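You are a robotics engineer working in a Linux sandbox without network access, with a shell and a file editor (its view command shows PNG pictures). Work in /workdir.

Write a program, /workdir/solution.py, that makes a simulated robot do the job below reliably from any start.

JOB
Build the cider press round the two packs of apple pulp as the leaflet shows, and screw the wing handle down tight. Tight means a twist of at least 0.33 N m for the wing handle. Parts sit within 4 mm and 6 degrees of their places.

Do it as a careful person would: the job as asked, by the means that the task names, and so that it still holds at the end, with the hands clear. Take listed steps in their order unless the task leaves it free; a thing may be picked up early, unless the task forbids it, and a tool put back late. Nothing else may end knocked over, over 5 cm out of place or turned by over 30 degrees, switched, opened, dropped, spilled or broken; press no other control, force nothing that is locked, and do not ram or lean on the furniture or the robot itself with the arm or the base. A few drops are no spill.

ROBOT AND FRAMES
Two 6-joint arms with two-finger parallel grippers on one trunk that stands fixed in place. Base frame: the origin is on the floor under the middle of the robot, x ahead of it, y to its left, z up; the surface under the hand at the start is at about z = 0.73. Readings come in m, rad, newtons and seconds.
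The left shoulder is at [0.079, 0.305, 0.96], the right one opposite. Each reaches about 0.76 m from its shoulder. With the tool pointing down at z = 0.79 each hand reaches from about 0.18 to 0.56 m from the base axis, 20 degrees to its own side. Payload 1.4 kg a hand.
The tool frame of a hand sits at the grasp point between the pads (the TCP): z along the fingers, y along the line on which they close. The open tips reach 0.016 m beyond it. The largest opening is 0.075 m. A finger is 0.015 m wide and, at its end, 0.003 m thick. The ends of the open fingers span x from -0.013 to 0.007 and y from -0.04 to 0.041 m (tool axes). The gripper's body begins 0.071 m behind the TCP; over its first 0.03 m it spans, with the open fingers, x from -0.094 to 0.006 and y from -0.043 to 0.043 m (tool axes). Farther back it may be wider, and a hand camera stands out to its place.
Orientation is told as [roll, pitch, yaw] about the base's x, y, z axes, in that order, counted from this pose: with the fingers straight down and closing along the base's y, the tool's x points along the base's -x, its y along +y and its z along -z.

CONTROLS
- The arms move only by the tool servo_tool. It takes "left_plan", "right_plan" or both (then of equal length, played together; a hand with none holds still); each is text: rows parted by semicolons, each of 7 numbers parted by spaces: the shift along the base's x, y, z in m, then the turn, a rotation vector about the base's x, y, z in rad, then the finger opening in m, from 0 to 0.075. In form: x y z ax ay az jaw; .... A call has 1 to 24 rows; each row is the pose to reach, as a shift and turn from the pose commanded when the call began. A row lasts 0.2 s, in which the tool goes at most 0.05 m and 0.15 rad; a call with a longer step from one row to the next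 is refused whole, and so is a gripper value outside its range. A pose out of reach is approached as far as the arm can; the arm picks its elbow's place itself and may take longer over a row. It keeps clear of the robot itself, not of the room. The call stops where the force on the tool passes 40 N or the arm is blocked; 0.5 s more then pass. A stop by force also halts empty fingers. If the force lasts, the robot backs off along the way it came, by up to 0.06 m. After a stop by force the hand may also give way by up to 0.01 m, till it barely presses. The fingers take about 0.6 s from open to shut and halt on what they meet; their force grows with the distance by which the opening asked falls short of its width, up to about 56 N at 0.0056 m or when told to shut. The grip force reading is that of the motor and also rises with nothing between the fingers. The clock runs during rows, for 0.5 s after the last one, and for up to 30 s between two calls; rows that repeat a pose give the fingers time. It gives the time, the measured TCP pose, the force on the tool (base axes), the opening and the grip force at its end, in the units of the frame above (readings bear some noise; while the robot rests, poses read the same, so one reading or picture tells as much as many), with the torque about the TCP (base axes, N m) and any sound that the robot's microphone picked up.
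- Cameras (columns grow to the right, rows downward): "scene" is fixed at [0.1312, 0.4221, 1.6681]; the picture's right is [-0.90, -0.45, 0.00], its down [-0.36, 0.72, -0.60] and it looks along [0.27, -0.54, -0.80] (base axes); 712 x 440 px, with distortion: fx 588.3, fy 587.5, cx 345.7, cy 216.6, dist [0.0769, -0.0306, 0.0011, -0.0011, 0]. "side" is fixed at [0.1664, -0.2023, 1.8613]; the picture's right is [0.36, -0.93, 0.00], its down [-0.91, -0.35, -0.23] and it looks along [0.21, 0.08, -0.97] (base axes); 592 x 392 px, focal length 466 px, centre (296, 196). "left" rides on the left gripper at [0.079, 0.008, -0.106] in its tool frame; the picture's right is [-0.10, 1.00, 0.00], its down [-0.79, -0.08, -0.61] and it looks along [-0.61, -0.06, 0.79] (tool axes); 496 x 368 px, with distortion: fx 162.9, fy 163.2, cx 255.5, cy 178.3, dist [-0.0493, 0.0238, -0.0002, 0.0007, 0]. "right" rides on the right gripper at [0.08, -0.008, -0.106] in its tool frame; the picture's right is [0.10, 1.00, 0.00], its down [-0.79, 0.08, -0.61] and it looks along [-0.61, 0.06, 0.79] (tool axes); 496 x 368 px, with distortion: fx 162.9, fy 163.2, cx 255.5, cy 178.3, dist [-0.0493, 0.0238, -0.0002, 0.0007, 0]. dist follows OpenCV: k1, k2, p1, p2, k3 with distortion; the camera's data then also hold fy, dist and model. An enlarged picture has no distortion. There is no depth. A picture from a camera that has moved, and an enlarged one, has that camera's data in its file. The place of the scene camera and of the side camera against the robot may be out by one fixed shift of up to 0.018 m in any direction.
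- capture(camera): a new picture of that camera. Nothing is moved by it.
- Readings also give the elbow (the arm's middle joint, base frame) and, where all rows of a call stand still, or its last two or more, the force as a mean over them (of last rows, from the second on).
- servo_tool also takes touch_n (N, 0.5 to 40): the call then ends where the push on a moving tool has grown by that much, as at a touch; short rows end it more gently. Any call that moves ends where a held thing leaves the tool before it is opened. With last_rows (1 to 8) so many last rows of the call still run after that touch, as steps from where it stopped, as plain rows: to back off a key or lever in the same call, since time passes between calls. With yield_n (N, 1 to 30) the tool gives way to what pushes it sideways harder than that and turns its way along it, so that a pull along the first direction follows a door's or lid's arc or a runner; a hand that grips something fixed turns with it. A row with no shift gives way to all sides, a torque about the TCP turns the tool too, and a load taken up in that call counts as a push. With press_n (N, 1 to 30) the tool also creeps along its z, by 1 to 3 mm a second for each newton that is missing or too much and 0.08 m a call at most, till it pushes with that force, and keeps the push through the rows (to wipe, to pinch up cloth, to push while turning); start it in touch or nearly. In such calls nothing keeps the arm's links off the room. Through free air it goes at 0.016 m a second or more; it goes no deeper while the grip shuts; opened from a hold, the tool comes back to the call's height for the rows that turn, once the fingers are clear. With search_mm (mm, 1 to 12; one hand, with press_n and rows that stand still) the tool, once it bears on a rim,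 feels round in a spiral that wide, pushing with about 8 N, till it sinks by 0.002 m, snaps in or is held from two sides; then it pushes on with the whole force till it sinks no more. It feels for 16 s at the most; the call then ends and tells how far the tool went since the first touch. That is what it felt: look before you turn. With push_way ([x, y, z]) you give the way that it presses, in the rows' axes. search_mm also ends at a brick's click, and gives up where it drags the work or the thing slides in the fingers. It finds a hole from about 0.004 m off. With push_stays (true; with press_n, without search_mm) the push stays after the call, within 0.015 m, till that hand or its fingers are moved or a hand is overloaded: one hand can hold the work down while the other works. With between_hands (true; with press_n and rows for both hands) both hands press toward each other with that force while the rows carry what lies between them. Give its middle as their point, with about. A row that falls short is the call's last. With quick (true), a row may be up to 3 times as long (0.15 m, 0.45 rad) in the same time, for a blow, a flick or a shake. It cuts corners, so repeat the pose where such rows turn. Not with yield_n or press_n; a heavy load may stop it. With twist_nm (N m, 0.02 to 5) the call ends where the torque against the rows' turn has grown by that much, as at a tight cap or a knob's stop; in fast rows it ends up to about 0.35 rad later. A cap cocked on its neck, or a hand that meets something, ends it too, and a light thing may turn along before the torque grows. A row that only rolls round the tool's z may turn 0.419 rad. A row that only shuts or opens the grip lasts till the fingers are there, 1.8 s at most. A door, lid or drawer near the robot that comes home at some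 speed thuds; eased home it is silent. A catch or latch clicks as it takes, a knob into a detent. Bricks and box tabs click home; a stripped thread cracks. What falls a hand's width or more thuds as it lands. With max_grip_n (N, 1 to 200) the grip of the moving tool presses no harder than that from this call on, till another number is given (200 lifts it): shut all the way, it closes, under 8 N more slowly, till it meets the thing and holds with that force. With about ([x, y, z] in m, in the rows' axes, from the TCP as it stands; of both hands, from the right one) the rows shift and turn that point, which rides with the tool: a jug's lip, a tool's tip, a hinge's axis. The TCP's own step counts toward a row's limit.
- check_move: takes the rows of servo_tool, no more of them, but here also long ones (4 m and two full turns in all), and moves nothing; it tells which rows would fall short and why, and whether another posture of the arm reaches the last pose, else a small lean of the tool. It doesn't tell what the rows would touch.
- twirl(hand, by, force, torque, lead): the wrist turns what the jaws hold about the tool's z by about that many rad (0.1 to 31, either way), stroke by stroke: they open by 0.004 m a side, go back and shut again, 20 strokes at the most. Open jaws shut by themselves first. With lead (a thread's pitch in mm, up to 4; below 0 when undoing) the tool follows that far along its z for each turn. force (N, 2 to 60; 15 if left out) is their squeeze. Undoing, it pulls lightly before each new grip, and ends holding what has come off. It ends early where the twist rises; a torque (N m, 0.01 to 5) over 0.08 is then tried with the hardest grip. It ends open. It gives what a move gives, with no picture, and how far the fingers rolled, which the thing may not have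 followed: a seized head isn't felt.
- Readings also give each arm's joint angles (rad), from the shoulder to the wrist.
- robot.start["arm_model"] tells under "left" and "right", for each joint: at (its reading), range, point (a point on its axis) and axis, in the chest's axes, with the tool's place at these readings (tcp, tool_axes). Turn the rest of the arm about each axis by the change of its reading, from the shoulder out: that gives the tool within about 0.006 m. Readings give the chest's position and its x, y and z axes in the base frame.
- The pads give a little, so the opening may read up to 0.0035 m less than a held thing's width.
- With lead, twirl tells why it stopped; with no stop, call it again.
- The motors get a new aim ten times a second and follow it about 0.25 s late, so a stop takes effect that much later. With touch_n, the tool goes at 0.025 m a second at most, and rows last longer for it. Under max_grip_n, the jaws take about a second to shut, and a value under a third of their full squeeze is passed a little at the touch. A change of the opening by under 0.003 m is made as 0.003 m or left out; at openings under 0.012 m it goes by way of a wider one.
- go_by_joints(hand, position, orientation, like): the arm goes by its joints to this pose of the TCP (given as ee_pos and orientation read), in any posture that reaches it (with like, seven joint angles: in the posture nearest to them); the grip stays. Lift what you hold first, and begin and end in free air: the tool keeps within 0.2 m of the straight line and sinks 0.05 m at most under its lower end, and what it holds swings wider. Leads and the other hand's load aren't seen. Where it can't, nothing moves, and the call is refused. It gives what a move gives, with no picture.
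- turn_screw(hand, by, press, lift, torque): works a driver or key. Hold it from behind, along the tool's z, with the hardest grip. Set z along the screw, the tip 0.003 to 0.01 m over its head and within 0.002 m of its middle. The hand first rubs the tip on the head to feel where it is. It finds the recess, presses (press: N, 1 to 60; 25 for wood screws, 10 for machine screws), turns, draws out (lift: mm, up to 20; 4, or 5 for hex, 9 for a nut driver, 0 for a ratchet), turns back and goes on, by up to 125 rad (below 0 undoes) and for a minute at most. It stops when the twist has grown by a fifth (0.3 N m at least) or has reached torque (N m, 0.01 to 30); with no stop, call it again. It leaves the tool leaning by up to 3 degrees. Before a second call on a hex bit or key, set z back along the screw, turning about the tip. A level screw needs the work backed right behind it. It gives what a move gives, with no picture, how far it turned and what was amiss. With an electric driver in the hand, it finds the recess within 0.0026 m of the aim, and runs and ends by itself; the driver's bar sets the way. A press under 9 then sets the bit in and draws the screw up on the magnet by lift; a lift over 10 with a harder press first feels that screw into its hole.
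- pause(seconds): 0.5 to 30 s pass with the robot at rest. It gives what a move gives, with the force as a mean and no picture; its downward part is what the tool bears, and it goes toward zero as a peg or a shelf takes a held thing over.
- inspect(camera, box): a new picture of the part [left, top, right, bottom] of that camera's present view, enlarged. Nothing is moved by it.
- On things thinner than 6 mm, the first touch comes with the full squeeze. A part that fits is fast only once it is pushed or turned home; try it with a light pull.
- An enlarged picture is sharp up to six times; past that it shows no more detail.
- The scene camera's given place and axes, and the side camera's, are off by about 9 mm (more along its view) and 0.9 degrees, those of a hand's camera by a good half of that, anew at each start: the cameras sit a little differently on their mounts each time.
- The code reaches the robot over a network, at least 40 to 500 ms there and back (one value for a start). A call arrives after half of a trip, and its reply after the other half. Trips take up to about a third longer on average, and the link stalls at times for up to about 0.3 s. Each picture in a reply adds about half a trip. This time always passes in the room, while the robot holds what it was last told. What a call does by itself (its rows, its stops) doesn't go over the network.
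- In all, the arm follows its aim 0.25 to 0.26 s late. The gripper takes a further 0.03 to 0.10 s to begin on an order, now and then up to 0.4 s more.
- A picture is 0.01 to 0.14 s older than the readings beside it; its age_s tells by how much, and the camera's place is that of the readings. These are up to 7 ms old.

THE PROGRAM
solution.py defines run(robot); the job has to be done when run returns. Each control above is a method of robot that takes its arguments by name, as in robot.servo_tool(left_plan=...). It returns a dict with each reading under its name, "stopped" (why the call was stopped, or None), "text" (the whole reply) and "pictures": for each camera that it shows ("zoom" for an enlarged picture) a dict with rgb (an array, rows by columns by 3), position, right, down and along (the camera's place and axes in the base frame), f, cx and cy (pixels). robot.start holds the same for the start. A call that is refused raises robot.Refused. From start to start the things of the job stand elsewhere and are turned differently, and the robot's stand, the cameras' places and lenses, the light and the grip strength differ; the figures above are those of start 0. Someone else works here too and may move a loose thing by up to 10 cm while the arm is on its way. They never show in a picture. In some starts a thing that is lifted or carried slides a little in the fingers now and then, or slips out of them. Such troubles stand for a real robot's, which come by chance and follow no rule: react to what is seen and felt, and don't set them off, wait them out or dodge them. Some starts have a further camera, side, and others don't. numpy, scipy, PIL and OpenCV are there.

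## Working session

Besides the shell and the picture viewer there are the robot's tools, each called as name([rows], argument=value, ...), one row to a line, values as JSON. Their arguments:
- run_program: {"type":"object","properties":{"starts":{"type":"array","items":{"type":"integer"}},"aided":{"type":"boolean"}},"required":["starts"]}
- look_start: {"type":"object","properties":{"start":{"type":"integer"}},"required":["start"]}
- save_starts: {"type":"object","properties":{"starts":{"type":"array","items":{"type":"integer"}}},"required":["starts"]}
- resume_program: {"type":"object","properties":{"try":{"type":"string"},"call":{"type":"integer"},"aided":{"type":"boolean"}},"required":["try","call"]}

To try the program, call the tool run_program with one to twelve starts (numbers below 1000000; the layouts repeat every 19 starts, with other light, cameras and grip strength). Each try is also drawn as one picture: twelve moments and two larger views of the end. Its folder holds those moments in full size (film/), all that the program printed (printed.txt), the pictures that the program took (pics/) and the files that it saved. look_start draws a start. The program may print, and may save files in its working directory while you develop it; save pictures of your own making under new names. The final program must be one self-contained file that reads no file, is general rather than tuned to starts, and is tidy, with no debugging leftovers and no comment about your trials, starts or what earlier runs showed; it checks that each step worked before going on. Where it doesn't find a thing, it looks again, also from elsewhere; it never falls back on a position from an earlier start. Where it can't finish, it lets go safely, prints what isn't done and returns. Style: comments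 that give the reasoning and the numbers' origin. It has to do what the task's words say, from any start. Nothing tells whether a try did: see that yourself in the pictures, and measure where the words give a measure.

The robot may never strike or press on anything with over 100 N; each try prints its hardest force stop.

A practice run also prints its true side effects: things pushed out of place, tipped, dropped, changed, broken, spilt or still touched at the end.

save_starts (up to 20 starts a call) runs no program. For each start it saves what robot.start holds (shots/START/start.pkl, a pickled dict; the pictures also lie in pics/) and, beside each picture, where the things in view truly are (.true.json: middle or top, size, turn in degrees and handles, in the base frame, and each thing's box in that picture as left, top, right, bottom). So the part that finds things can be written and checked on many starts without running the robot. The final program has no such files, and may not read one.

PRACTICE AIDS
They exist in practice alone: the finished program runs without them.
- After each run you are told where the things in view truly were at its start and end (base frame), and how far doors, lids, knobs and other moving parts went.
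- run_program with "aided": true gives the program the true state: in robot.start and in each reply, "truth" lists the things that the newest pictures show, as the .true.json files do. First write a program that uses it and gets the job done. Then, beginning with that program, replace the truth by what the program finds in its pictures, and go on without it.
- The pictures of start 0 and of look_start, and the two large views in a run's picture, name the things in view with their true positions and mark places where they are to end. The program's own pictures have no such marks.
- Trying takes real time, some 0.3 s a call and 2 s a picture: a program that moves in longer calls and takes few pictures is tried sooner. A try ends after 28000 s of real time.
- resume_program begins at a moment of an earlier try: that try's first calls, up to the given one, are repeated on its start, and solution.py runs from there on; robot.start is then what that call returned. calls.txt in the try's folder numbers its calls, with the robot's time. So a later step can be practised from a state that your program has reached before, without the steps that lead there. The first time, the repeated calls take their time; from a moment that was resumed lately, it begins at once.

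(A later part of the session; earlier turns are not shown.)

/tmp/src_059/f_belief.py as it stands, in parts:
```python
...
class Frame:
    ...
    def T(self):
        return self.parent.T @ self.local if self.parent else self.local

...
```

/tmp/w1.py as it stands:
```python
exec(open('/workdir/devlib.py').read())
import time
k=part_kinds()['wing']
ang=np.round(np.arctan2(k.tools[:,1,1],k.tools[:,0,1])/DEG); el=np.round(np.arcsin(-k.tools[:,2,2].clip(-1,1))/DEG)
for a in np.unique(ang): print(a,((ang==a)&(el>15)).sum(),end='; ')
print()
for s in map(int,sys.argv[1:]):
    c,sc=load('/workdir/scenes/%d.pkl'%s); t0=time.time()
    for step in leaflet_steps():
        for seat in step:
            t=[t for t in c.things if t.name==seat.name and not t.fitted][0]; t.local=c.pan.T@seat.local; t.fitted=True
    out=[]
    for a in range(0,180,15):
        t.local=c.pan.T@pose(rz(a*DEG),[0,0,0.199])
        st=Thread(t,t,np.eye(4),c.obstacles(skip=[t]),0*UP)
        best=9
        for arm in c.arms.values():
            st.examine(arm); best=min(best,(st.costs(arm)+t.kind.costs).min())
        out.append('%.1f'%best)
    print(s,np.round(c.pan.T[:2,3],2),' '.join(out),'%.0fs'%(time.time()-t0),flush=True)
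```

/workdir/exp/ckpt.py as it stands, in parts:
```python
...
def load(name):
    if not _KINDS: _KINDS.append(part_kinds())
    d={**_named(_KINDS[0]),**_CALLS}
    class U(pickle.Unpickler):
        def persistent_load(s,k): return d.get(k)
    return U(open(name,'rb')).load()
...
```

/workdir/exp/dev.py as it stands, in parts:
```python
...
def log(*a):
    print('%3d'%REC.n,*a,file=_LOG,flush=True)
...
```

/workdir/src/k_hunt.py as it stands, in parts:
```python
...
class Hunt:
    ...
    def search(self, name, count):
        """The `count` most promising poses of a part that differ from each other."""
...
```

```bash
cd /workdir && cat > /tmp/tr1.py <<'E'
# true course of packs, plates and hoop in the pan's frame (seat frame: out, side, z; yaw, tilt)
import pickle,sys,re,numpy as np
e=lambda a:np.exp(1j*np.radians(a))
for run in sys.argv[1:]:
    print('==',run)
    f=open('runs/%s/rec.pkl'%run,'rb'); n=-1; ev=[]; last={}; pan=None
    while True:
        try: name,k,r=pickle.load(f)
        except EOFError: break
        n+=1; T=r.get('truth') or []
        if isinstance(T,dict): T=T.get('things',T)
        for t in T:
            if t['name']=='press pan': pan=t
        a=pan['yaw']+90; sp=complex(*pan['centre'][:2])*1000+12.3*e(a)
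        for t in T:
            for nm,R,z in (('pack',28.2,807),('plate',29.6,872)):
                if nm in t['name']:
                    p=(complex(*t['centre'][:2])*1000-sp)/e(a); s=1 if p.real>0 else -1; d=p*s-R; dz=t['centre'][2]*1000-z
                    if abs(d)<12 and dz<12:
                        v=np.array([d.real,d.imag,dz]); key=(nm,s)
                        if key not in last or np.abs(v-last[key]).max()>0.5:
                            last[key]=v; ev.append((n,'      true %s %+d %s yaw %+.0f tilt %d %s'%(nm,s,np.round(v,1),(t['yaw']+90-a+90)%180-90,t['tilt'],name)))
    for l in open('runs/%s/log.txt'%run):
        if re.search(r'SEATED (pack|plate|hoop|block|collar|wing)|PLAN (pack|plate).*SEAT|WING push',l): ev.append((int(l.split()[0])+0.5,l.strip()[:125].split(' ',1)[1]))
    for n,s in sorted(ev): print(int(n),s)
E
python3 /tmp/tr1.py 060_start99 060_start102 060_start100 | cut -c1-125
```

```text
== 060_start99
86 PLAN pack 0 left w37 z84: [0.38 0.41] e37 o22 d0 c0.1 > [0.56 0.06] e37 o22 d1 c0.2 SEAT  1s
112 PLAN pack 0 left w37 z84: [0.37 0.42] e36 o22 d0 c0.3 > [0.56 0.06] e37 o22 d1 c0.2 SEAT  1s
139       true pack +1 [ 1.8 -0.2  5. ] yaw -1 tilt 1 servo_tool
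140       true pack +1 [ 2.7 -1.3  4. ] yaw -1 tilt 1 servo_tool
141       true pack +1 [ 0.8 -0.   0. ] yaw -1 tilt 1 servo_tool
142       true pack +1 [ 0.7 -1.   1. ] yaw -1 tilt 1 servo_tool
143       true pack +1 [-0.2  0.1  0. ] yaw -1 tilt 0 servo_tool
146 SEATED pack [-0.4  0.4  0. ] [-0.43  0.32 -0.27] t 265.5
253 PLAN pack 180 left w37 z84: [ 0.38 -0.04] e37 o22 d0 c0.4 > [0.51 0.06] e37 o12 d5 c0.9 SEAT  5s
283       true pack -1 [ 2.8 -3.3 11. ] yaw +0 tilt 1 servo_tool
285       true pack -1 [-1.8  0.3  9. ] yaw +0 tilt 1 servo_tool
286       true pack -1 [-1.8  0.3  6. ] yaw +0 tilt 1 servo_tool
287       true pack -1 [-0.  -1.9  0. ] yaw +0 tilt 1 servo_tool
288       true pack -1 [-0.1 -2.9  0. ] yaw +0 tilt 0 servo_tool
292 NOT SEATED pack [ 0.5 -3.2 -0.2] [ 0.22 -0.35  0.28] t 487.8
292 PLAN pack 180 left w37 z84: [0.51 0.06] e37 o12 d0 c0.8 > [0.51 0.06] e37 o12 d5 c0.9 SEAT  2s
304       true pack -1 [-1.1 -2.8  0. ] yaw +0 tilt 1 servo_tool
322       true pack -1 [ 2.  -2.2  9. ] yaw +0 tilt 1 servo_tool
323       true pack -1 [ 0.2  0.  11. ] yaw +0 tilt 1 servo_tool
324       true pack -1 [-1.6  1.3 10. ] yaw +0 tilt 1 servo_tool
325       true pack -1 [ 2.  -2.2  5. ] yaw +0 tilt 1 servo_tool
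326       true pack -1 [0.2 0.  7. ] yaw +0 tilt 1 servo_tool
327       true pack -1 [ 1.  -2.1  1. ] yaw +0 tilt 1 servo_tool
328       true pack -1 [ 0.9 -3.1  0. ] yaw +0 tilt 0 servo_tool
332 NOT SEATED pack [ 1.2 -3.8 -0.2] [-0.03 -0.2   0.37] t 531.8
332 PLAN pack 180 left w37 z84: [0.51 0.06] e37 o12 d0 c0.5 > [0.51 0.06] e37 o12 d5 c0.9 SEAT  2s
363       true pack -1 [-0.8  0.2 11. ] yaw +0 tilt 1 servo_tool
364       true pack -1 [ 2.  -2.2  7. ] yaw +0 tilt 1 servo_tool
365       true pack -1 [0.2 0.  9. ] yaw +0 tilt 1 servo_tool
366       true pack -1 [ 2.  -2.2  3. ] yaw +0 tilt 1 servo_tool
367       true pack -1 [ 3.  -2.3  0. ] yaw -1 tilt 0 servo_tool
371 NOT SEATED pack [ 3.5 -3.5 -0.1] [-0.16 -0.01 -0.48] t 575.1
371 PLAN pack 180 left w37 z84: [0.5  0.06] e37 o12 d0 c0.4 > [0.51 0.06] e37 o12 d5 c0.9 SEAT  2s
380       true pack -1 [ 3.1 -1.3  0. ] yaw +0 tilt 0 servo_tool
398       true pack -1 [-1.8  0.3 10. ] yaw +0 tilt 1 servo_tool
399       true pack -1 [-1.8  0.3  6. ] yaw +0 tilt 1 servo_tool
400       true pack -1 [ 1.1 -1.1  1. ] yaw +0 tilt 1 servo_tool
401       true pack -1 [ 1.  -2.1  0. ] yaw +0 tilt 0 servo_tool
405 SEATED pack [ 1.4 -2.5 -0.3] [ 0.13 -0.33  0.24] t 612.8
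770 PLAN plate 0 right w59 z39: [ 0.44 -0.19] e43 o15 d0 c0.2 > [0.56 0.04] e45 o15 d7 c0.5 SEAT  2s
770 SEATED hoop [1.5 0.5 0.4] [-0.24 -0.27  0.27] t 1162.5
800       true plate +1 [ 0.4 -0.2 10. ] yaw +0 tilt 2 servo_tool
801       true plate +1 [ 0.4 -0.2  7. ] yaw +0 tilt 2 servo_tool
802       true plate +1 [-0.7 -1.   3. ] yaw +0 tilt 1 servo_tool
803       true plate +1 [-0.7 -1.   0. ] yaw +0 tilt 0 servo_tool
806 PLAN plate 180 right w15 z33: [ 0.45 -0.28] e67 o22 d0 c0.0 > [0.51 0.01] e67 o22 d12 c1.4 SEAT  3s
806 SEATED plate [-0.9 -0.1 -0.8] [0.41 0.7  0.35] t 1212.2
834       true plate -1 [-0.1  0.9 11. ] yaw +0 tilt 0 servo_tool
835       true plate -1 [-0.9  2.   8. ] yaw +0 tilt 1 servo_tool
836       true plate -1 [-0.8  3.   0. ] yaw +0 tilt 0 servo_tool
839 SEATED plate [-0.1  2.1 -0.7] [0.02 0.29 0.24] t 1257.7
875 SEATED block [ 0.1  0.1 -1. ] [-0.74  0.29  0.12] t 1305.5
912 SEATED collar [-0.3 -0.5 -0.6] [-0.11 -0.35 -0.18] t 1356.7
948 SEATED wing [-0.3 -0.5  0. ] [ 0.17 -0.18  1.21] t 1422.3
1015 WING push left [ 0.46 -0.26 -0.85] [-0.79 -0.55 -0.26] point [-13.3   4.4   7.4] dir [0.1 1. ]
1029       true plate +1 [ 0.3 -1.1  0. ] yaw +0 tilt 0 servo_tool
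1030       true plate +1 [ 0.2 -2.1  0. ] yaw +0 tilt 0 servo_tool
== 060_start102
54 PLAN pack 0 left w38 z84: [0.35 0.5 ] e83 o22 d0 c0.5 > [0.5  0.16] e82 o22 d1 c0.6 SEAT  2s
77       true pack +1 [-1.7  4.3  3. ] yaw -1 tilt 0 servo_tool
78       true pack +1 [0.2 3.1 3. ] yaw -1 tilt 1 servo_tool
79       true pack +1 [1. 2. 2.] yaw -1 tilt 1 servo_tool
80       true pack +1 [0.2 3.1 0. ] yaw -1 tilt 1 servo_tool
84 SEATED pack [-0.2  2.5 -0.1] [0.34 0.45 0.07] t 161.1
121 PLAN pack 180 left w37 z84: [0.35 0.02] e89 o22 d0 c0.0 > [0.45 0.11] e89 o12 d5 c0.7 SEAT  5s
142       true pack -1 [-1.6  1.3  8. ] yaw +0 tilt 0 servo_tool
143       true pack -1 [-0.6  1.1  4. ] yaw +0 tilt 1 servo_tool
144       true pack -1 [-1.6  1.3  0. ] yaw +0 tilt 1 servo_tool
148 SEATED pack [-0.7  0.5  0.1] [ 0.28 -0.29  0.85] t 282.5
446 PLAN plate 0 left w59 z33: [ 0.41 -0.08] e36 o15 d0 c0.0 > [0.5  0.14] e37 o15 d12 c0.7 SEAT  3s
446 SEATED hoop [-1.3  1.1  0.5] [ 0.19 -0.23 -0.22] t 773.8
471       true plate +1 [ 0.3 -1.1 11. ] yaw +0 tilt 0 servo_tool
472       true plate +1 [-1.6  0.1  8. ] yaw +0 tilt 0 servo_tool
473       true plate +1 [-1.6  0.1  0. ] yaw +0 tilt 0 servo_tool
477 SEATED plate [-1.3  1.1 -0.3] [-0.23 -0.01  0.  ] t 818.9
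503 PLAN plate 180 left w59 z33: [0.33 0.06] e67 o15 d0 c0.0 > [0.45 0.14] e67 o15 d1 c0.5 SEAT  4s
529       true plate -1 [-1.1  1.   5. ] yaw +0 tilt 1 servo_tool
530       true plate -1 [-1.1  1.   1. ] yaw +0 tilt 1 servo_tool
532       true plate -1 [-1.1  1.   0. ] yaw +0 tilt 0 servo_tool
535 SEATED plate [-0.3  0.3 -0.6] [0.22 0.1  0.04] t 928.4
597 SEATED block [ 0.3 -0.3 -0.4] [-0.28  0.05  0.09] t 1026.4
657 SEATED collar [-0.5  0.1 -0. ] [-0.39 -0.11 -0.1 ] t 1137.5
689 SEATED wing [ 0.  -0.2 -0.7] [ 0.45 -0.36 15.54] t 1199.3
745 WING push left [ 0.77 -0.29 -0.56] [-0.63 -0.3  -0.72] point [ 6.7  6.2 -7.8] dir [-0.21  0.98]
753       true pack +1 [0.1 2.1 0. ] yaw -1 tilt 0 servo_tool
761       true plate +1 [-0.6 -0.   0. ] yaw -1 tilt 0 servo_tool
762       true pack +1 [1. 2. 0.] yaw -1 tilt 0 servo_tool
763       true plate -1 [-1.2  0.   0. ] yaw -1 tilt 0 servo_tool
== 060_start100
54 PLAN pack 0 left w37 z84: [0.38 0.22] e74 o22 d0 c0.0 > [0.5  0.02] e74 o22 d1 c0.3 SEAT  2s
83       true pack +1 [ 1.1  1.7 11. ] yaw +0 tilt 1 servo_tool
84       true pack +1 [2.2 0.9 4. ] yaw +0 tilt 1 servo_tool
85       true pack +1 [1.1 1.7 1. ] yaw +0 tilt 1 servo_tool
87       true pack +1 [2.  1.9 0. ] yaw +0 tilt 0 servo_tool
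90 PLAN pack 180 left w37 z84: [0.41 0.38] e89 o22 d0 c1.5 > [0.45 0.03] e89 o12 d5 c2.1 SEAT  16s
90 SEATED pack [0.7 0.3 0. ] [-0.33  0.4   0.1 ] t 174.8
116       true pack -1 [-1.6 -0.  10. ] yaw +0 tilt 1 servo_tool
117       true pack -1 [-1.6 -0.   7. ] yaw +0 tilt 1 servo_tool
118       true pack -1 [ 1.  -2.5  1. ] yaw +0 tilt 1 servo_tool
119       true pack -1 [ 0.2 -3.7  0. ] yaw +0 tilt 0 servo_tool
122 SEATED pack [ 0.8 -2.8  0.2] [ 0.35 -0.48 -0.14] t 233.9
428 PLAN plate 0 right w59 z33: [ 0.43 -0.23] e35 o15 d0 c0.0 > [ 0.49 -0.01] e37 o15 d12 c0.7 SEAT  2s
428 SEATED hoop [ 0.4 -0.3  0.2] [-0.15 -0.12  0.55] t 726.6
456       true plate +1 [-1.1  0.5  8. ] yaw +1 tilt 0 servo_tool
457       true plate +1 [-1.1  0.5  0. ] yaw +1 tilt 0 servo_tool
460 PLAN plate 180 right w15 z33: [ 0.43 -0.32] e45 o22 d0 c0.2 > [ 0.44 -0.02] e45 o12 d4 c0.6 SEAT  2s
460 SEATED plate [-1.8 -0.9 -0.1] [0.34 0.14 0.17] t 771.2
484       true plate -1 [-1.8 -0.8  8. ] yaw +1 tilt 2 servo_tool
485       true plate -1 [-1.8 -0.8  5. ] yaw +1 tilt 2 servo_tool
486       true plate -1 [-0.   0.6  1. ] yaw +1 tilt 2 servo_tool
487       true plate -1 [-0.   0.6  0. ] yaw +1 tilt 0 servo_tool
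490 SEATED plate [ 0.8  0.6 -0.8] [0.41 0.25 0.53] t 820.9
522 SEATED block [ 0.4  0.1 -0.9] [-0.32  0.3  -0.  ] t 868.7
550 SEATED collar [-0.2  0.3 -0.5] [ 0.64 -0.08 -0.08] t 914.2
578       true pack +1 [1.1 1.7 0. ] yaw +1 tilt 0 servo_tool
591 SEATED wing [ 0.1 -0.1  0. ] [  0.45  -0.34 -18.01] t 997.7
638       true pack -1 [ 0.  -2.8  0. ] yaw +0 tilt 0 servo_tool
639       true plate +1 [-0.9 -0.5  0. ] yaw +1 tilt 0 servo_tool
646 WING push left [ 0.43 -0.31 -0.85] [-0.9  -0.21 -0.37] point [6.1 5.2 0.6] dir [-0.81  0.58]
```

```bash
cd /workdir && wc -l src/*.py && cat src/m_work.py
```

```text
   134 src/a_geom.py
    80 src/b_kin.py
   207 src/c_shape.py
    88 src/d_view.py
   252 src/e_parts.py
   111 src/f_belief.py
   223 src/g_arm.py
   141 src/h_sight.py
   214 src/i_cell.py
   186 src/j_route.py
   324 src/k_find.py
   205 src/k_hunt.py
   395 src/l_plan.py
   100 src/l_tip.py
   188 src/l_unstick.py
   312 src/m_work.py
   162 src/n_wing.py
    35 src/z_job.py
  3357 total


# ------------------------------------------------------------------ handling
def support(fits):
    """The share of good ones among the fits; one that saw little of the thing counts less."""
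    return np.average([0] + [fit.good for fit in fits], weights=[0.1] + [min(fit.stretches, 20) for fit in fits])


class Worker:
    """Takes, carries and seats parts."""

    def __init__(self, cell, scout):
        self.cell, self.scout, self.width, self.doubtful = cell, scout, 0.0, []

    def shows(self, thing, base, point, enough, wider=False):
        """Measure a thing against `base`; returns whether it shows where it should, or with `wider` near there."""
        if (there := support(self.cell.measure(thing, base, point, enough)) > 0.45) or not wider:
            return there
        thing.loosen(spread6(6, 8), pose(None, thing.middle))
        pts = thing.middle + 1.4 * (apply(thing.T, thing.shape.points) - thing.middle)
        with self.cell.all_views(pts, [base] * isinstance(base, Thing)) as shots:
            return support(self.cell.reconcile(thing, shots)) > 0.55

    def make_room(self, arm, postures, pts):
        """Have the other arm out of the way of an arm's postures, with its camera on the points."""
        cell, other = self.cell, self.cell.other(arm)
        shun = [(shape, T) for shape, poses in arm.bodies(postures, np.full(len(postures), 0.075)) for T in poses]
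        frames = other.stand @ links(other.hand, other.q[None])
        if (other.room(other.q[None], 0.075, shun, 0.03)[0] < 0.03 or shadow(cell, frames, pts)[0] > 0.2
                or sight(cell.cameras[other.hand], frames, pts)[0].min() == 0):
            park(cell, other, pts, shun)

    def set_fingers(self, arm, opening):
        """Change the opening, first drawing the hand away if the fingers would sweep over something."""
        if abs(arm.opening - opening) < 0.002:
            return
        sweep = np.linspace(arm.opening, opening, 4)
        for back, up in ((0, 0), (0, 0.03), (0.03, 0.03), (0, 0.06), (0.05, 0.06), (0.08, 0.1)):
            T = shifted(arm.T, [-back, 0, up])
            q, reserve = arm.solve(T)
            if reserve > 0.02 and arm.room(np.tile(q, (4, 1)), sweep, self.cell.obstacles(arm), 0.006).min() >= 0.006:
                if up:
                    travel(self.cell, arm, T)
                break
        arm.fingers(opening)

    def holds(self, arm):
        # The pads give by up to 3.5 mm, and packs are lumpy.
        return max(self.width - 0.008, 0.3 * self.width) < arm.opening < self.width + 0.005

    def grasp(self, call):
        """Close the fingers on a part."""
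        arm, thing, grip = call.arm, call.station.thing, call.grip
        thing.relabel(call.turn)
        self.set_fingers(arm, call.opening)
        travel(self.cell, arm, shifted(thing.T @ grip, call.off))
        for share, within in ((0.45, 0.002), (0, 0.0012)):
            thing.loosen(spread6([1.5, 1.5, 0.3], [0.3, 0.3, 1.5]), pose(None, thing.middle))
            if not self.shows(thing, arm, grip[:3, 3], within):
                raise Trouble(f"the {thing.name} is not where it was")
            arm.settle(shifted(thing.T @ grip, share * call.off), within)
        self.width = call.width
        arm.fingers(0)
        if not self.holds(arm):
            arm.fingers(call.opening)
            arm.line(shifted(arm.T, call.off))
            raise Trouble(f"the fingers have missed the {thing.name}")

    def take(self, call):
        cell, arm, thing, grip = self.cell, call.arm, call.station.thing, call.grip
        self.grasp(call)
        # Closing, the pads have centred the part and turned it flat against them, unless they meet it aslant.
        thing.attach(arm)
        thing.loosen(spread6([1, 4, 1], [4, 2, 4]), arm.T)
        A, rough, aslant = adjoint(inv(grip)), 1 + 1000 * thing.kind.rough, np.abs(grip[:3, 1]).max() < 0.99
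        firm = 1 / spread6([4, 0.4 * rough, 4], np.array([0.6 * rough, 6, 0.6 * rough]) + 4 * aslant) ** 2
        cell.belief.fuse(thing, arm, inv(grip), A.T @ np.diag(firm) @ A)
        arm.held, arm.load = thing, (WEIGHTS[thing.name], apply(thing.local, thing.shape.middle))
        arm.line(shifted(arm.T, call.station.lift), 0.008)

    def in_hand(self, call, base, enough):
        """Measure the held part against `base`; returns the call as it suits the way the part now sits."""
        arm, thing = call.arm, call.arm.held
        # It may have slid between the pads, or turned about the line on which they close.
        thing.loosen(spread6([1.5, 0.1, 1.5], [0.3, 2, 0.3]), arm.T)
        if not (self.holds(arm) and self.shows(thing, base, thing.shape.middle * [1, 1, 0], enough, wider=True)):
            raise Trouble(f"the {thing.name} is not in the fingers as it was")
        shift, turn = gap(inv(thing.local), call.grip)
        if norm(shift) > 0.003 or norm(turn) > 3 * DEG:
            call = call.station.as_held(arm)
        if call is None:
            raise Trouble(f"the {thing.name} has shifted too far in the fingers")
        return call

    def carry(self, call):
        """Bring the held part over its place."""
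        call = self.in_hand(call, call.arm, 0.002)
        travel(self.cell, call.arm, call.tool(call.station.lift))
        return self.in_hand(call, call.station.base, 0.001)

    def hover(self, call, height, within):
        """Hold the part just at `height` over its place."""
        arm, T = call.arm, call.tool(height * UP)
        if norm(gap(arm.T, T)[1]) > 0.25:
            # It has shifted in the fingers, and the hand must come from another side.
            travel(self.cell, arm, call.tool(call.station.lift))
            self.shows(arm.held, call.station.base, arm.held.shape.middle, 0.001)
        arm.settle(call.tool(height * UP), within, apply(arm.held.local, arm.held.shape.middle * [1, 1, 0]))

    def lower(self, call, height, steer):
        """Lower the held part to `height` over its place; returns if it got there.

        If it catches, it is pushed and shaken a little, and `steer`, the aim's offset, is changed against its error.
        """
        arm, foot, push = call.arm, call.arm.held.shape.middle * [1, 1, 0], 0.0
        for k, radius in enumerate((0, 0, 0.0015, 0.003, 0)):
            if call.height() < height + 0.002:
                break
            # The joints' friction holds the hand back by some millimetres, so it is then asked to go deeper.
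            depth = height - 0.003 * k
            if k > 1 or (k and call.height() > height + 0.005):
                # A lower aim alone would bend the wrist and cock the part, so the push is put in as a force.
                depth, push = call.height() - 0.002, 1.5 * k
                if 0 < call.station.entry < call.height() + 0.002:
                    # It stands on the rim, where it slides only under a light push.
                    push = 1.0
                    steer[:2] -= np.clip((apply(arm.held.T, foot) - apply(call.T, foot))[:2] / 2, -0.0015, 0.0015)
            aim = arm.aim_for(call.tool(steer + depth * UP), -push * UP, apply(arm.held.local, foot))
            circle = [shifted(aim, radius * rz(a)[:, 0]) for a in np.arange(9) * math.pi / 4] if radius else []
            arm.move([*circle, aim], 0.004)
        there = call.height() < height + 0.002
        if push:
            arm.move([arm.aim_for(call.tool(steer + call.height() * UP))], 0.008)
        return there

    def put(self, call, careful=True):
        """Set the held part down in its place, and let go; with care, only as long as it shows in the fingers."""
        arm, thing, seat, base = call.arm, call.arm.held, call.station.seat, call.station.base
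        entry, steer = max(call.station.entry, call.drop), np.zeros(3)
        for _ in range(4):
            self.hover(call, entry + 0.006, 0.0012)
            with contextlib.suppress(*[Trouble] * (not careful)):
                call = self.in_hand(call, base, 0.0005 if call.station.entry else 0.0015)
            self.hover(call, entry + 0.004, 0.0007)
            arm.trim -= arm.stale_trim()
            if all(self.lower(call, height - 0.001, steer) for height in (max(entry - 0.006, call.drop), call.drop)):
                if seat and seat.name == "wing":
                    self.start_thread(call)
                return self.let_go(call)
            arm.line(call.tool((entry + 0.008) * UP), 0.008)
            # What it caught on stands loose, and may have been pushed.
            base.loosen(spread6([2, 2, 0], [0, 0, 0.5]))
            steer *= 0.5
        raise Trouble(f"the {thing.name} won't go home")

    def start_thread(self, call):
        """Press the held wing handle on the spindle, and turn it by up to a quarter so that the thread takes."""
        arm, hub = call.arm, apply(call.arm.held.local, [0, 0, 0])
        stroke = screwed(arm.T, self.cell.pan.T[:3, 3], np.arange(0, 91, 5) * DEG)
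        q, reserve = arm.solve(stroke)
        free = (reserve > STRETCH) & (arm.room(q, call.opening, self.cell.obstacles(arm), 0.004) > 0.002)
        stroke = stroke[:1 + np.cumprod(free[1:]).sum()]
        for tools in (stroke[:1], stroke):
            arm.move([arm.aim_for(T, -5 * UP, hub) for T in tools], 0.012)
        arm.move([arm.aim_for(arm.T)], 0.004)
        call.off = stroke[-1, :3, :3] @ stroke[0, :3, :3].T @ call.off

    def let_go(self, call):
        arm, thing = call.arm, call.arm.held
        # Relieved of the weight, the arm would spring up.
        before = arm.aim_for(arm.T)
        arm.load = 0.0, np.zeros(3)
        arm.move([arm.aim_for(arm.T) @ inv(before) @ arm.aim], 0.008)
        fall, base = call.height(), call.station.base
        arm.release()
        thing.local = shifted(thing.T, -fall * UP)
        thing.loosen(spread6(1.5, 1.5))
        # It now lies level on what is under it; a camera alone can't tell its height from its distance as well.
        A, level = adjoint(inv(pose(None, thing.middle)) @ thing.T), 1 / spread6([np.inf, np.inf, 0.6], [1, 1, np.inf]) ** 2
        self.cell.belief.fuse(thing, base, inv(base.T) @ call.T @ pose(rz(yaw_of(inv(call.T) @ thing.T))), A.T @ np.diag(level) @ A)
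        arm.fingers(call.opening)
        arm.retrim()
        if isinstance(call.station, Tumble):
            thing.reset(None, call.station.T, spread6(5, 5))
        arm.line(shifted(arm.T, call.off), 0.01)

    def misfit(self, thing, seat):
        """How far a part is from a seat, as a share of the 4 mm and 6 degrees that the job allows."""
        place = self.cell.pan.T @ seat.local
        if seat.name in ("collar", "wing"):
            turn = tilt_of(thing.T)
        else:
            turn = min(norm(gap(place @ T, thing.T)[1]) for T in thing.kind.turns)
        return max(norm(thing.middle - apply(place, thing.shape.middle)) / 0.004, turn / (6 * DEG))

    def lift_clear(self, arm):
        """Draw the held part straight up, if it is still between others, in a slot or on the spindle."""
        thing = arm.held
        if room([(thing.shape, thing.T[None])], self.cell.obstacles(arm), 0.004)[0] < 0.004:
            with contextlib.suppress(Trouble):
                arm.line(shifted(arm.T, lift_of(self.cell, thing, thing.T)), 0.008)

    def set_down(self, arm):
        """Get rid of the held part at a free place: upright if the grip allows, else just as it is held."""
        cell, thing = self.cell, arm.held
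        for up, drops in ((None, (0.001, 0.005)), (thing.T[2, :3], (0.002, 0.01, 0.025))):
            calls = [station.as_held(arm) for station in rests(cell, thing, cell.obstacles(), up, drops)]
            for call in sorted(filter(None, calls), key=lambda call: call.cost)[:3]:
                with contextlib.suppress(Trouble):
                    if arm.held and self.holds(arm):
                        travel(cell, arm, call.tool(call.station.lift))
                        self.put(call, careful=False)
            if not (arm.held and self.holds(arm)):
                return
        # With no way to a free place, it is left on whatever is right below.
        q, reserve = arm.solve(tools := shifted(arm.T, np.outer(np.arange(0, -0.3, -0.003), UP)))
        free = (reserve > 0.02) & (arm.room(q, arm.opening, cell.obstacles(arm), 0.002, (thing.shape, thing.local)) > 0.001)
        with contextlib.suppress(Trouble):
            arm.line(tools[np.cumprod(free[1:]).sum()], 0.008)
        arm.fingers(arm.opening + 0.012)

    def withdraw(self, arm):
        """Raise the hand over all that may stand on the table."""
        up = max(0.04, TABLE_Z + 0.16 - arm.T[2, 3])
        for back in (0, 0.04, 0.08, 0.12, -0.04):
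            with contextlib.suppress(Trouble):
                return travel(self.cell, arm, shifted(arm.T, [-back, 0, up]))

    def whereabouts(self, thing):
        """Look at a part that has been let go, and search for it if it isn't there; returns the part."""
        cell, was = self.cell, thing.middle
        # The pan and the boards stand loose, and may have been nudged.
        for base in (cell.pan, *cell.boards()):
            base.loosen(spread6([0.3, 0.3, 0], [0, 0, 0.15]))
        # A match that is far off may be made of other things' edges.
        there = self.shows(thing, cell.pan, thing.shape.middle, 0.0007, wider=True) and norm(thing.middle - was) < 0.02
        return thing if there else find_again(self.scout, thing)

    def recover(self, arm, thing):
        """After a mishap, empty the hand and draw it away."""
        if arm.held and self.holds(arm):
            self.lift_clear(arm)
            self.set_down(arm)
        slipped = arm.held and arm.opening < self.width and not self.holds(arm)
        arm.release()
        if slipped:
            self.cell.forget(thing)
        self.withdraw(arm)

    def move_on(self, first, second):
        """Take a part from one call to the other; returns the part, wherever it has got to."""
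        arm, thing, ends, places = first.arm, first.station.thing, [first.postures(), second.postures()], [first.T, second.T]
        try:
            self.make_room(arm, np.vstack([*ends, np.linspace(ends[0][1], ends[1][1], 6)]), apply(second.T, thing.shape.corners))
            self.take(first)
            self.put(self.carry(second))
        except Trouble:
            thing.kind.mistrust(first.grip)
            self.recover(arm, thing)
            return find_again(self.scout, thing, places)
        return self.whereabouts(thing)

    def push(self, thing, push):
        """Give a part a push with the shut fingers, if it does lie as was planned with; returns the part, wherever it has got to."""
        cell, arm, start, was = self.cell, push.arm, push.tools[0], thing.middle
        try:
            self.make_room(arm, arm.solve(push.tools)[0], apply(thing.T, thing.shape.corners))
            self.set_fingers(arm, 0)
            travel(cell, arm, shifted(start, 0.03 * UP))
            if self.shows(thing, arm, apply(inv(thing.T), start[:3, 3]), 0.002) and norm(thing.middle - was) < 0.004:
                arm.settle(start, 0.002)
                before = thing.T
                thing.reset(None, push.end, push.DOUBT)
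                if (jam := push.give()) is not None:
                    thing.reset(None, blend(before, push.end, jam), push.DOUBT)
                    cell.jams.append(was)
        except Trouble:
            thing.loosen(push.DOUBT)
        self.withdraw(arm)
        # The boards are loose, and may have slid a little with all that stands on them.
        for board in cell.boards():
            for other in cell.things:
                if other not in (thing, board) and (np.abs(apply(inv(board.T), other.middle)) < board.shape.high)[:2].all():
                    other.attach(board)
            if board.shape.distance(apply(inv(board.T) @ thing.T, thing.shape.points)).min() < 0.03:
                board.loosen(spread6([3, 3, 0], [0, 0, 1]))
                cell.measure(board, cell.pan, board.shape.middle, 0.002)
        return self.whereabouts(thing)

    def fill(self, seat):
        """Bring a part to a seat, by as many legs and tries as it takes; returns the part."""
        cell, part, misfit, near_misses = self.cell, None, np.inf, 0
        for attempt in range(24):
            loose = sorted((t for t in cell.things if t.name == seat.name and not t.fitted), key=lambda t: t is not part)
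            if leg := plan(cell, loose, seat, part):
                part = self.move_on(*leg)
            elif misfit > 2 and (push := best_push(cell, loose, np.random.default_rng(attempt))):
                part = self.push(*push)
            else:
                break
            misfit = self.misfit(part, seat)
            near_misses += misfit < 2
            # The cameras may be out by a fifth of what is allowed, but each new try is a risk, too.
            if misfit < 0.75 + 0.05 * near_misses or near_misses > 3:
                break
        if misfit > 2:
            raise Trouble(f"no {seat.name} could be brought to its place")
        if misfit > 1:
            self.doubtful.append(seat.name)
        part.fitted = True
        part.attach(cell.pan)
        return part
```

```bash
cd /workdir && cat /tmp/tr1.py && cat exp/w1.py && cat exp/w2.py && cat mk.sh
```

```text
# true course of packs, plates and hoop in the pan's frame (seat frame: out, side, z; yaw, tilt)
import pickle,sys,re,numpy as np
e=lambda a:np.exp(1j*np.radians(a))
for run in sys.argv[1:]:
    print('==',run)
    f=open('runs/%s/rec.pkl'%run,'rb'); n=-1; ev=[]; last={}; pan=None
    while True:
        try: name,k,r=pickle.load(f)
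        except EOFError: break
        n+=1; T=r.get('truth') or []
        if isinstance(T,dict): T=T.get('things',T)
        for t in T:
            if t['name']=='press pan': pan=t
        a=pan['yaw']+90; sp=complex(*pan['centre'][:2])*1000+12.3*e(a)
        for t in T:
            for nm,R,z in (('pack',28.2,807),('plate',29.6,872)):
                if nm in t['name']:
                    p=(complex(*t['centre'][:2])*1000-sp)/e(a); s=1 if p.real>0 else -1; d=p*s-R; dz=t['centre'][2]*1000-z
                    if abs(d)<12 and dz<12:
                        v=np.array([d.real,d.imag,dz]); key=(nm,s)
                        if key not in last or np.abs(v-last[key]).max()>0.5:
                            last[key]=v; ev.append((n,'      true %s %+d %s yaw %+.0f tilt %d %s'%(nm,s,np.round(v,1),(t['yaw']+90-a+90)%180-90,t['tilt'],name)))
    for l in open('runs/%s/log.txt'%run):
        if re.search(r'SEATED (pack|plate|hoop|block|collar|wing)|PLAN (pack|plate).*SEAT|WING push',l): ev.append((int(l.split()[0])+0.5,l.strip()[:125].split(' ',1)[1]))
    for n,s in sorted(ev): print(int(n),s)
def main(robot,s):
    w,steps=begin(robot)
    try:
        while steps:
            if steps[0][0].name=='stave' and len(steps[0])==8: steps[0]=stave_order(w.cell,steps[0])
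            checkpoint(w,steps)
            w.fill(steps[0][0])
            steps[0].pop(0)
            if not steps[0]: steps.pop(0)
        checkpoint(w,steps)
        h=Handle(w,[t for t in w.cell.things if t.name=='wing'][0])
        _t=h.tighten
        def tighten(): checkpoint(w,steps); return _t()
        h.tighten=tighten
        h.screw_down(); print('done',REC.n)
    except Trouble as e:
        log('TROUBLE, giving up',traceback.format_exc()[-700:]); print('gave up:',e,REC.n); checkpoint(w,steps)
    stand_clear(w)
def main(robot,s):
    """Only the next N seats."""
    w,steps=begin(robot)
    for _ in range(int(open('/workdir/count.txt').read())):
        if steps[0][0].name=='stave' and len(steps[0])==8: steps[0]=stave_order(w.cell,steps[0])
        w.fill(steps[0][0]); steps[0].pop(0)
        if not steps[0]: steps.pop(0)
        if not steps: break
    print('ok',REC.n)
#!/bin/bash
# mk.sh exp/eX.py : development build ; mk.sh final : the real thing
cd /workdir
if [ "$1" = final ]; then cat src/*.py > solution.py; else cat src/*.py exp/dev.py exp/wbase.py "$@" > solution.py; fi
python3 -m py_compile solution.py
```

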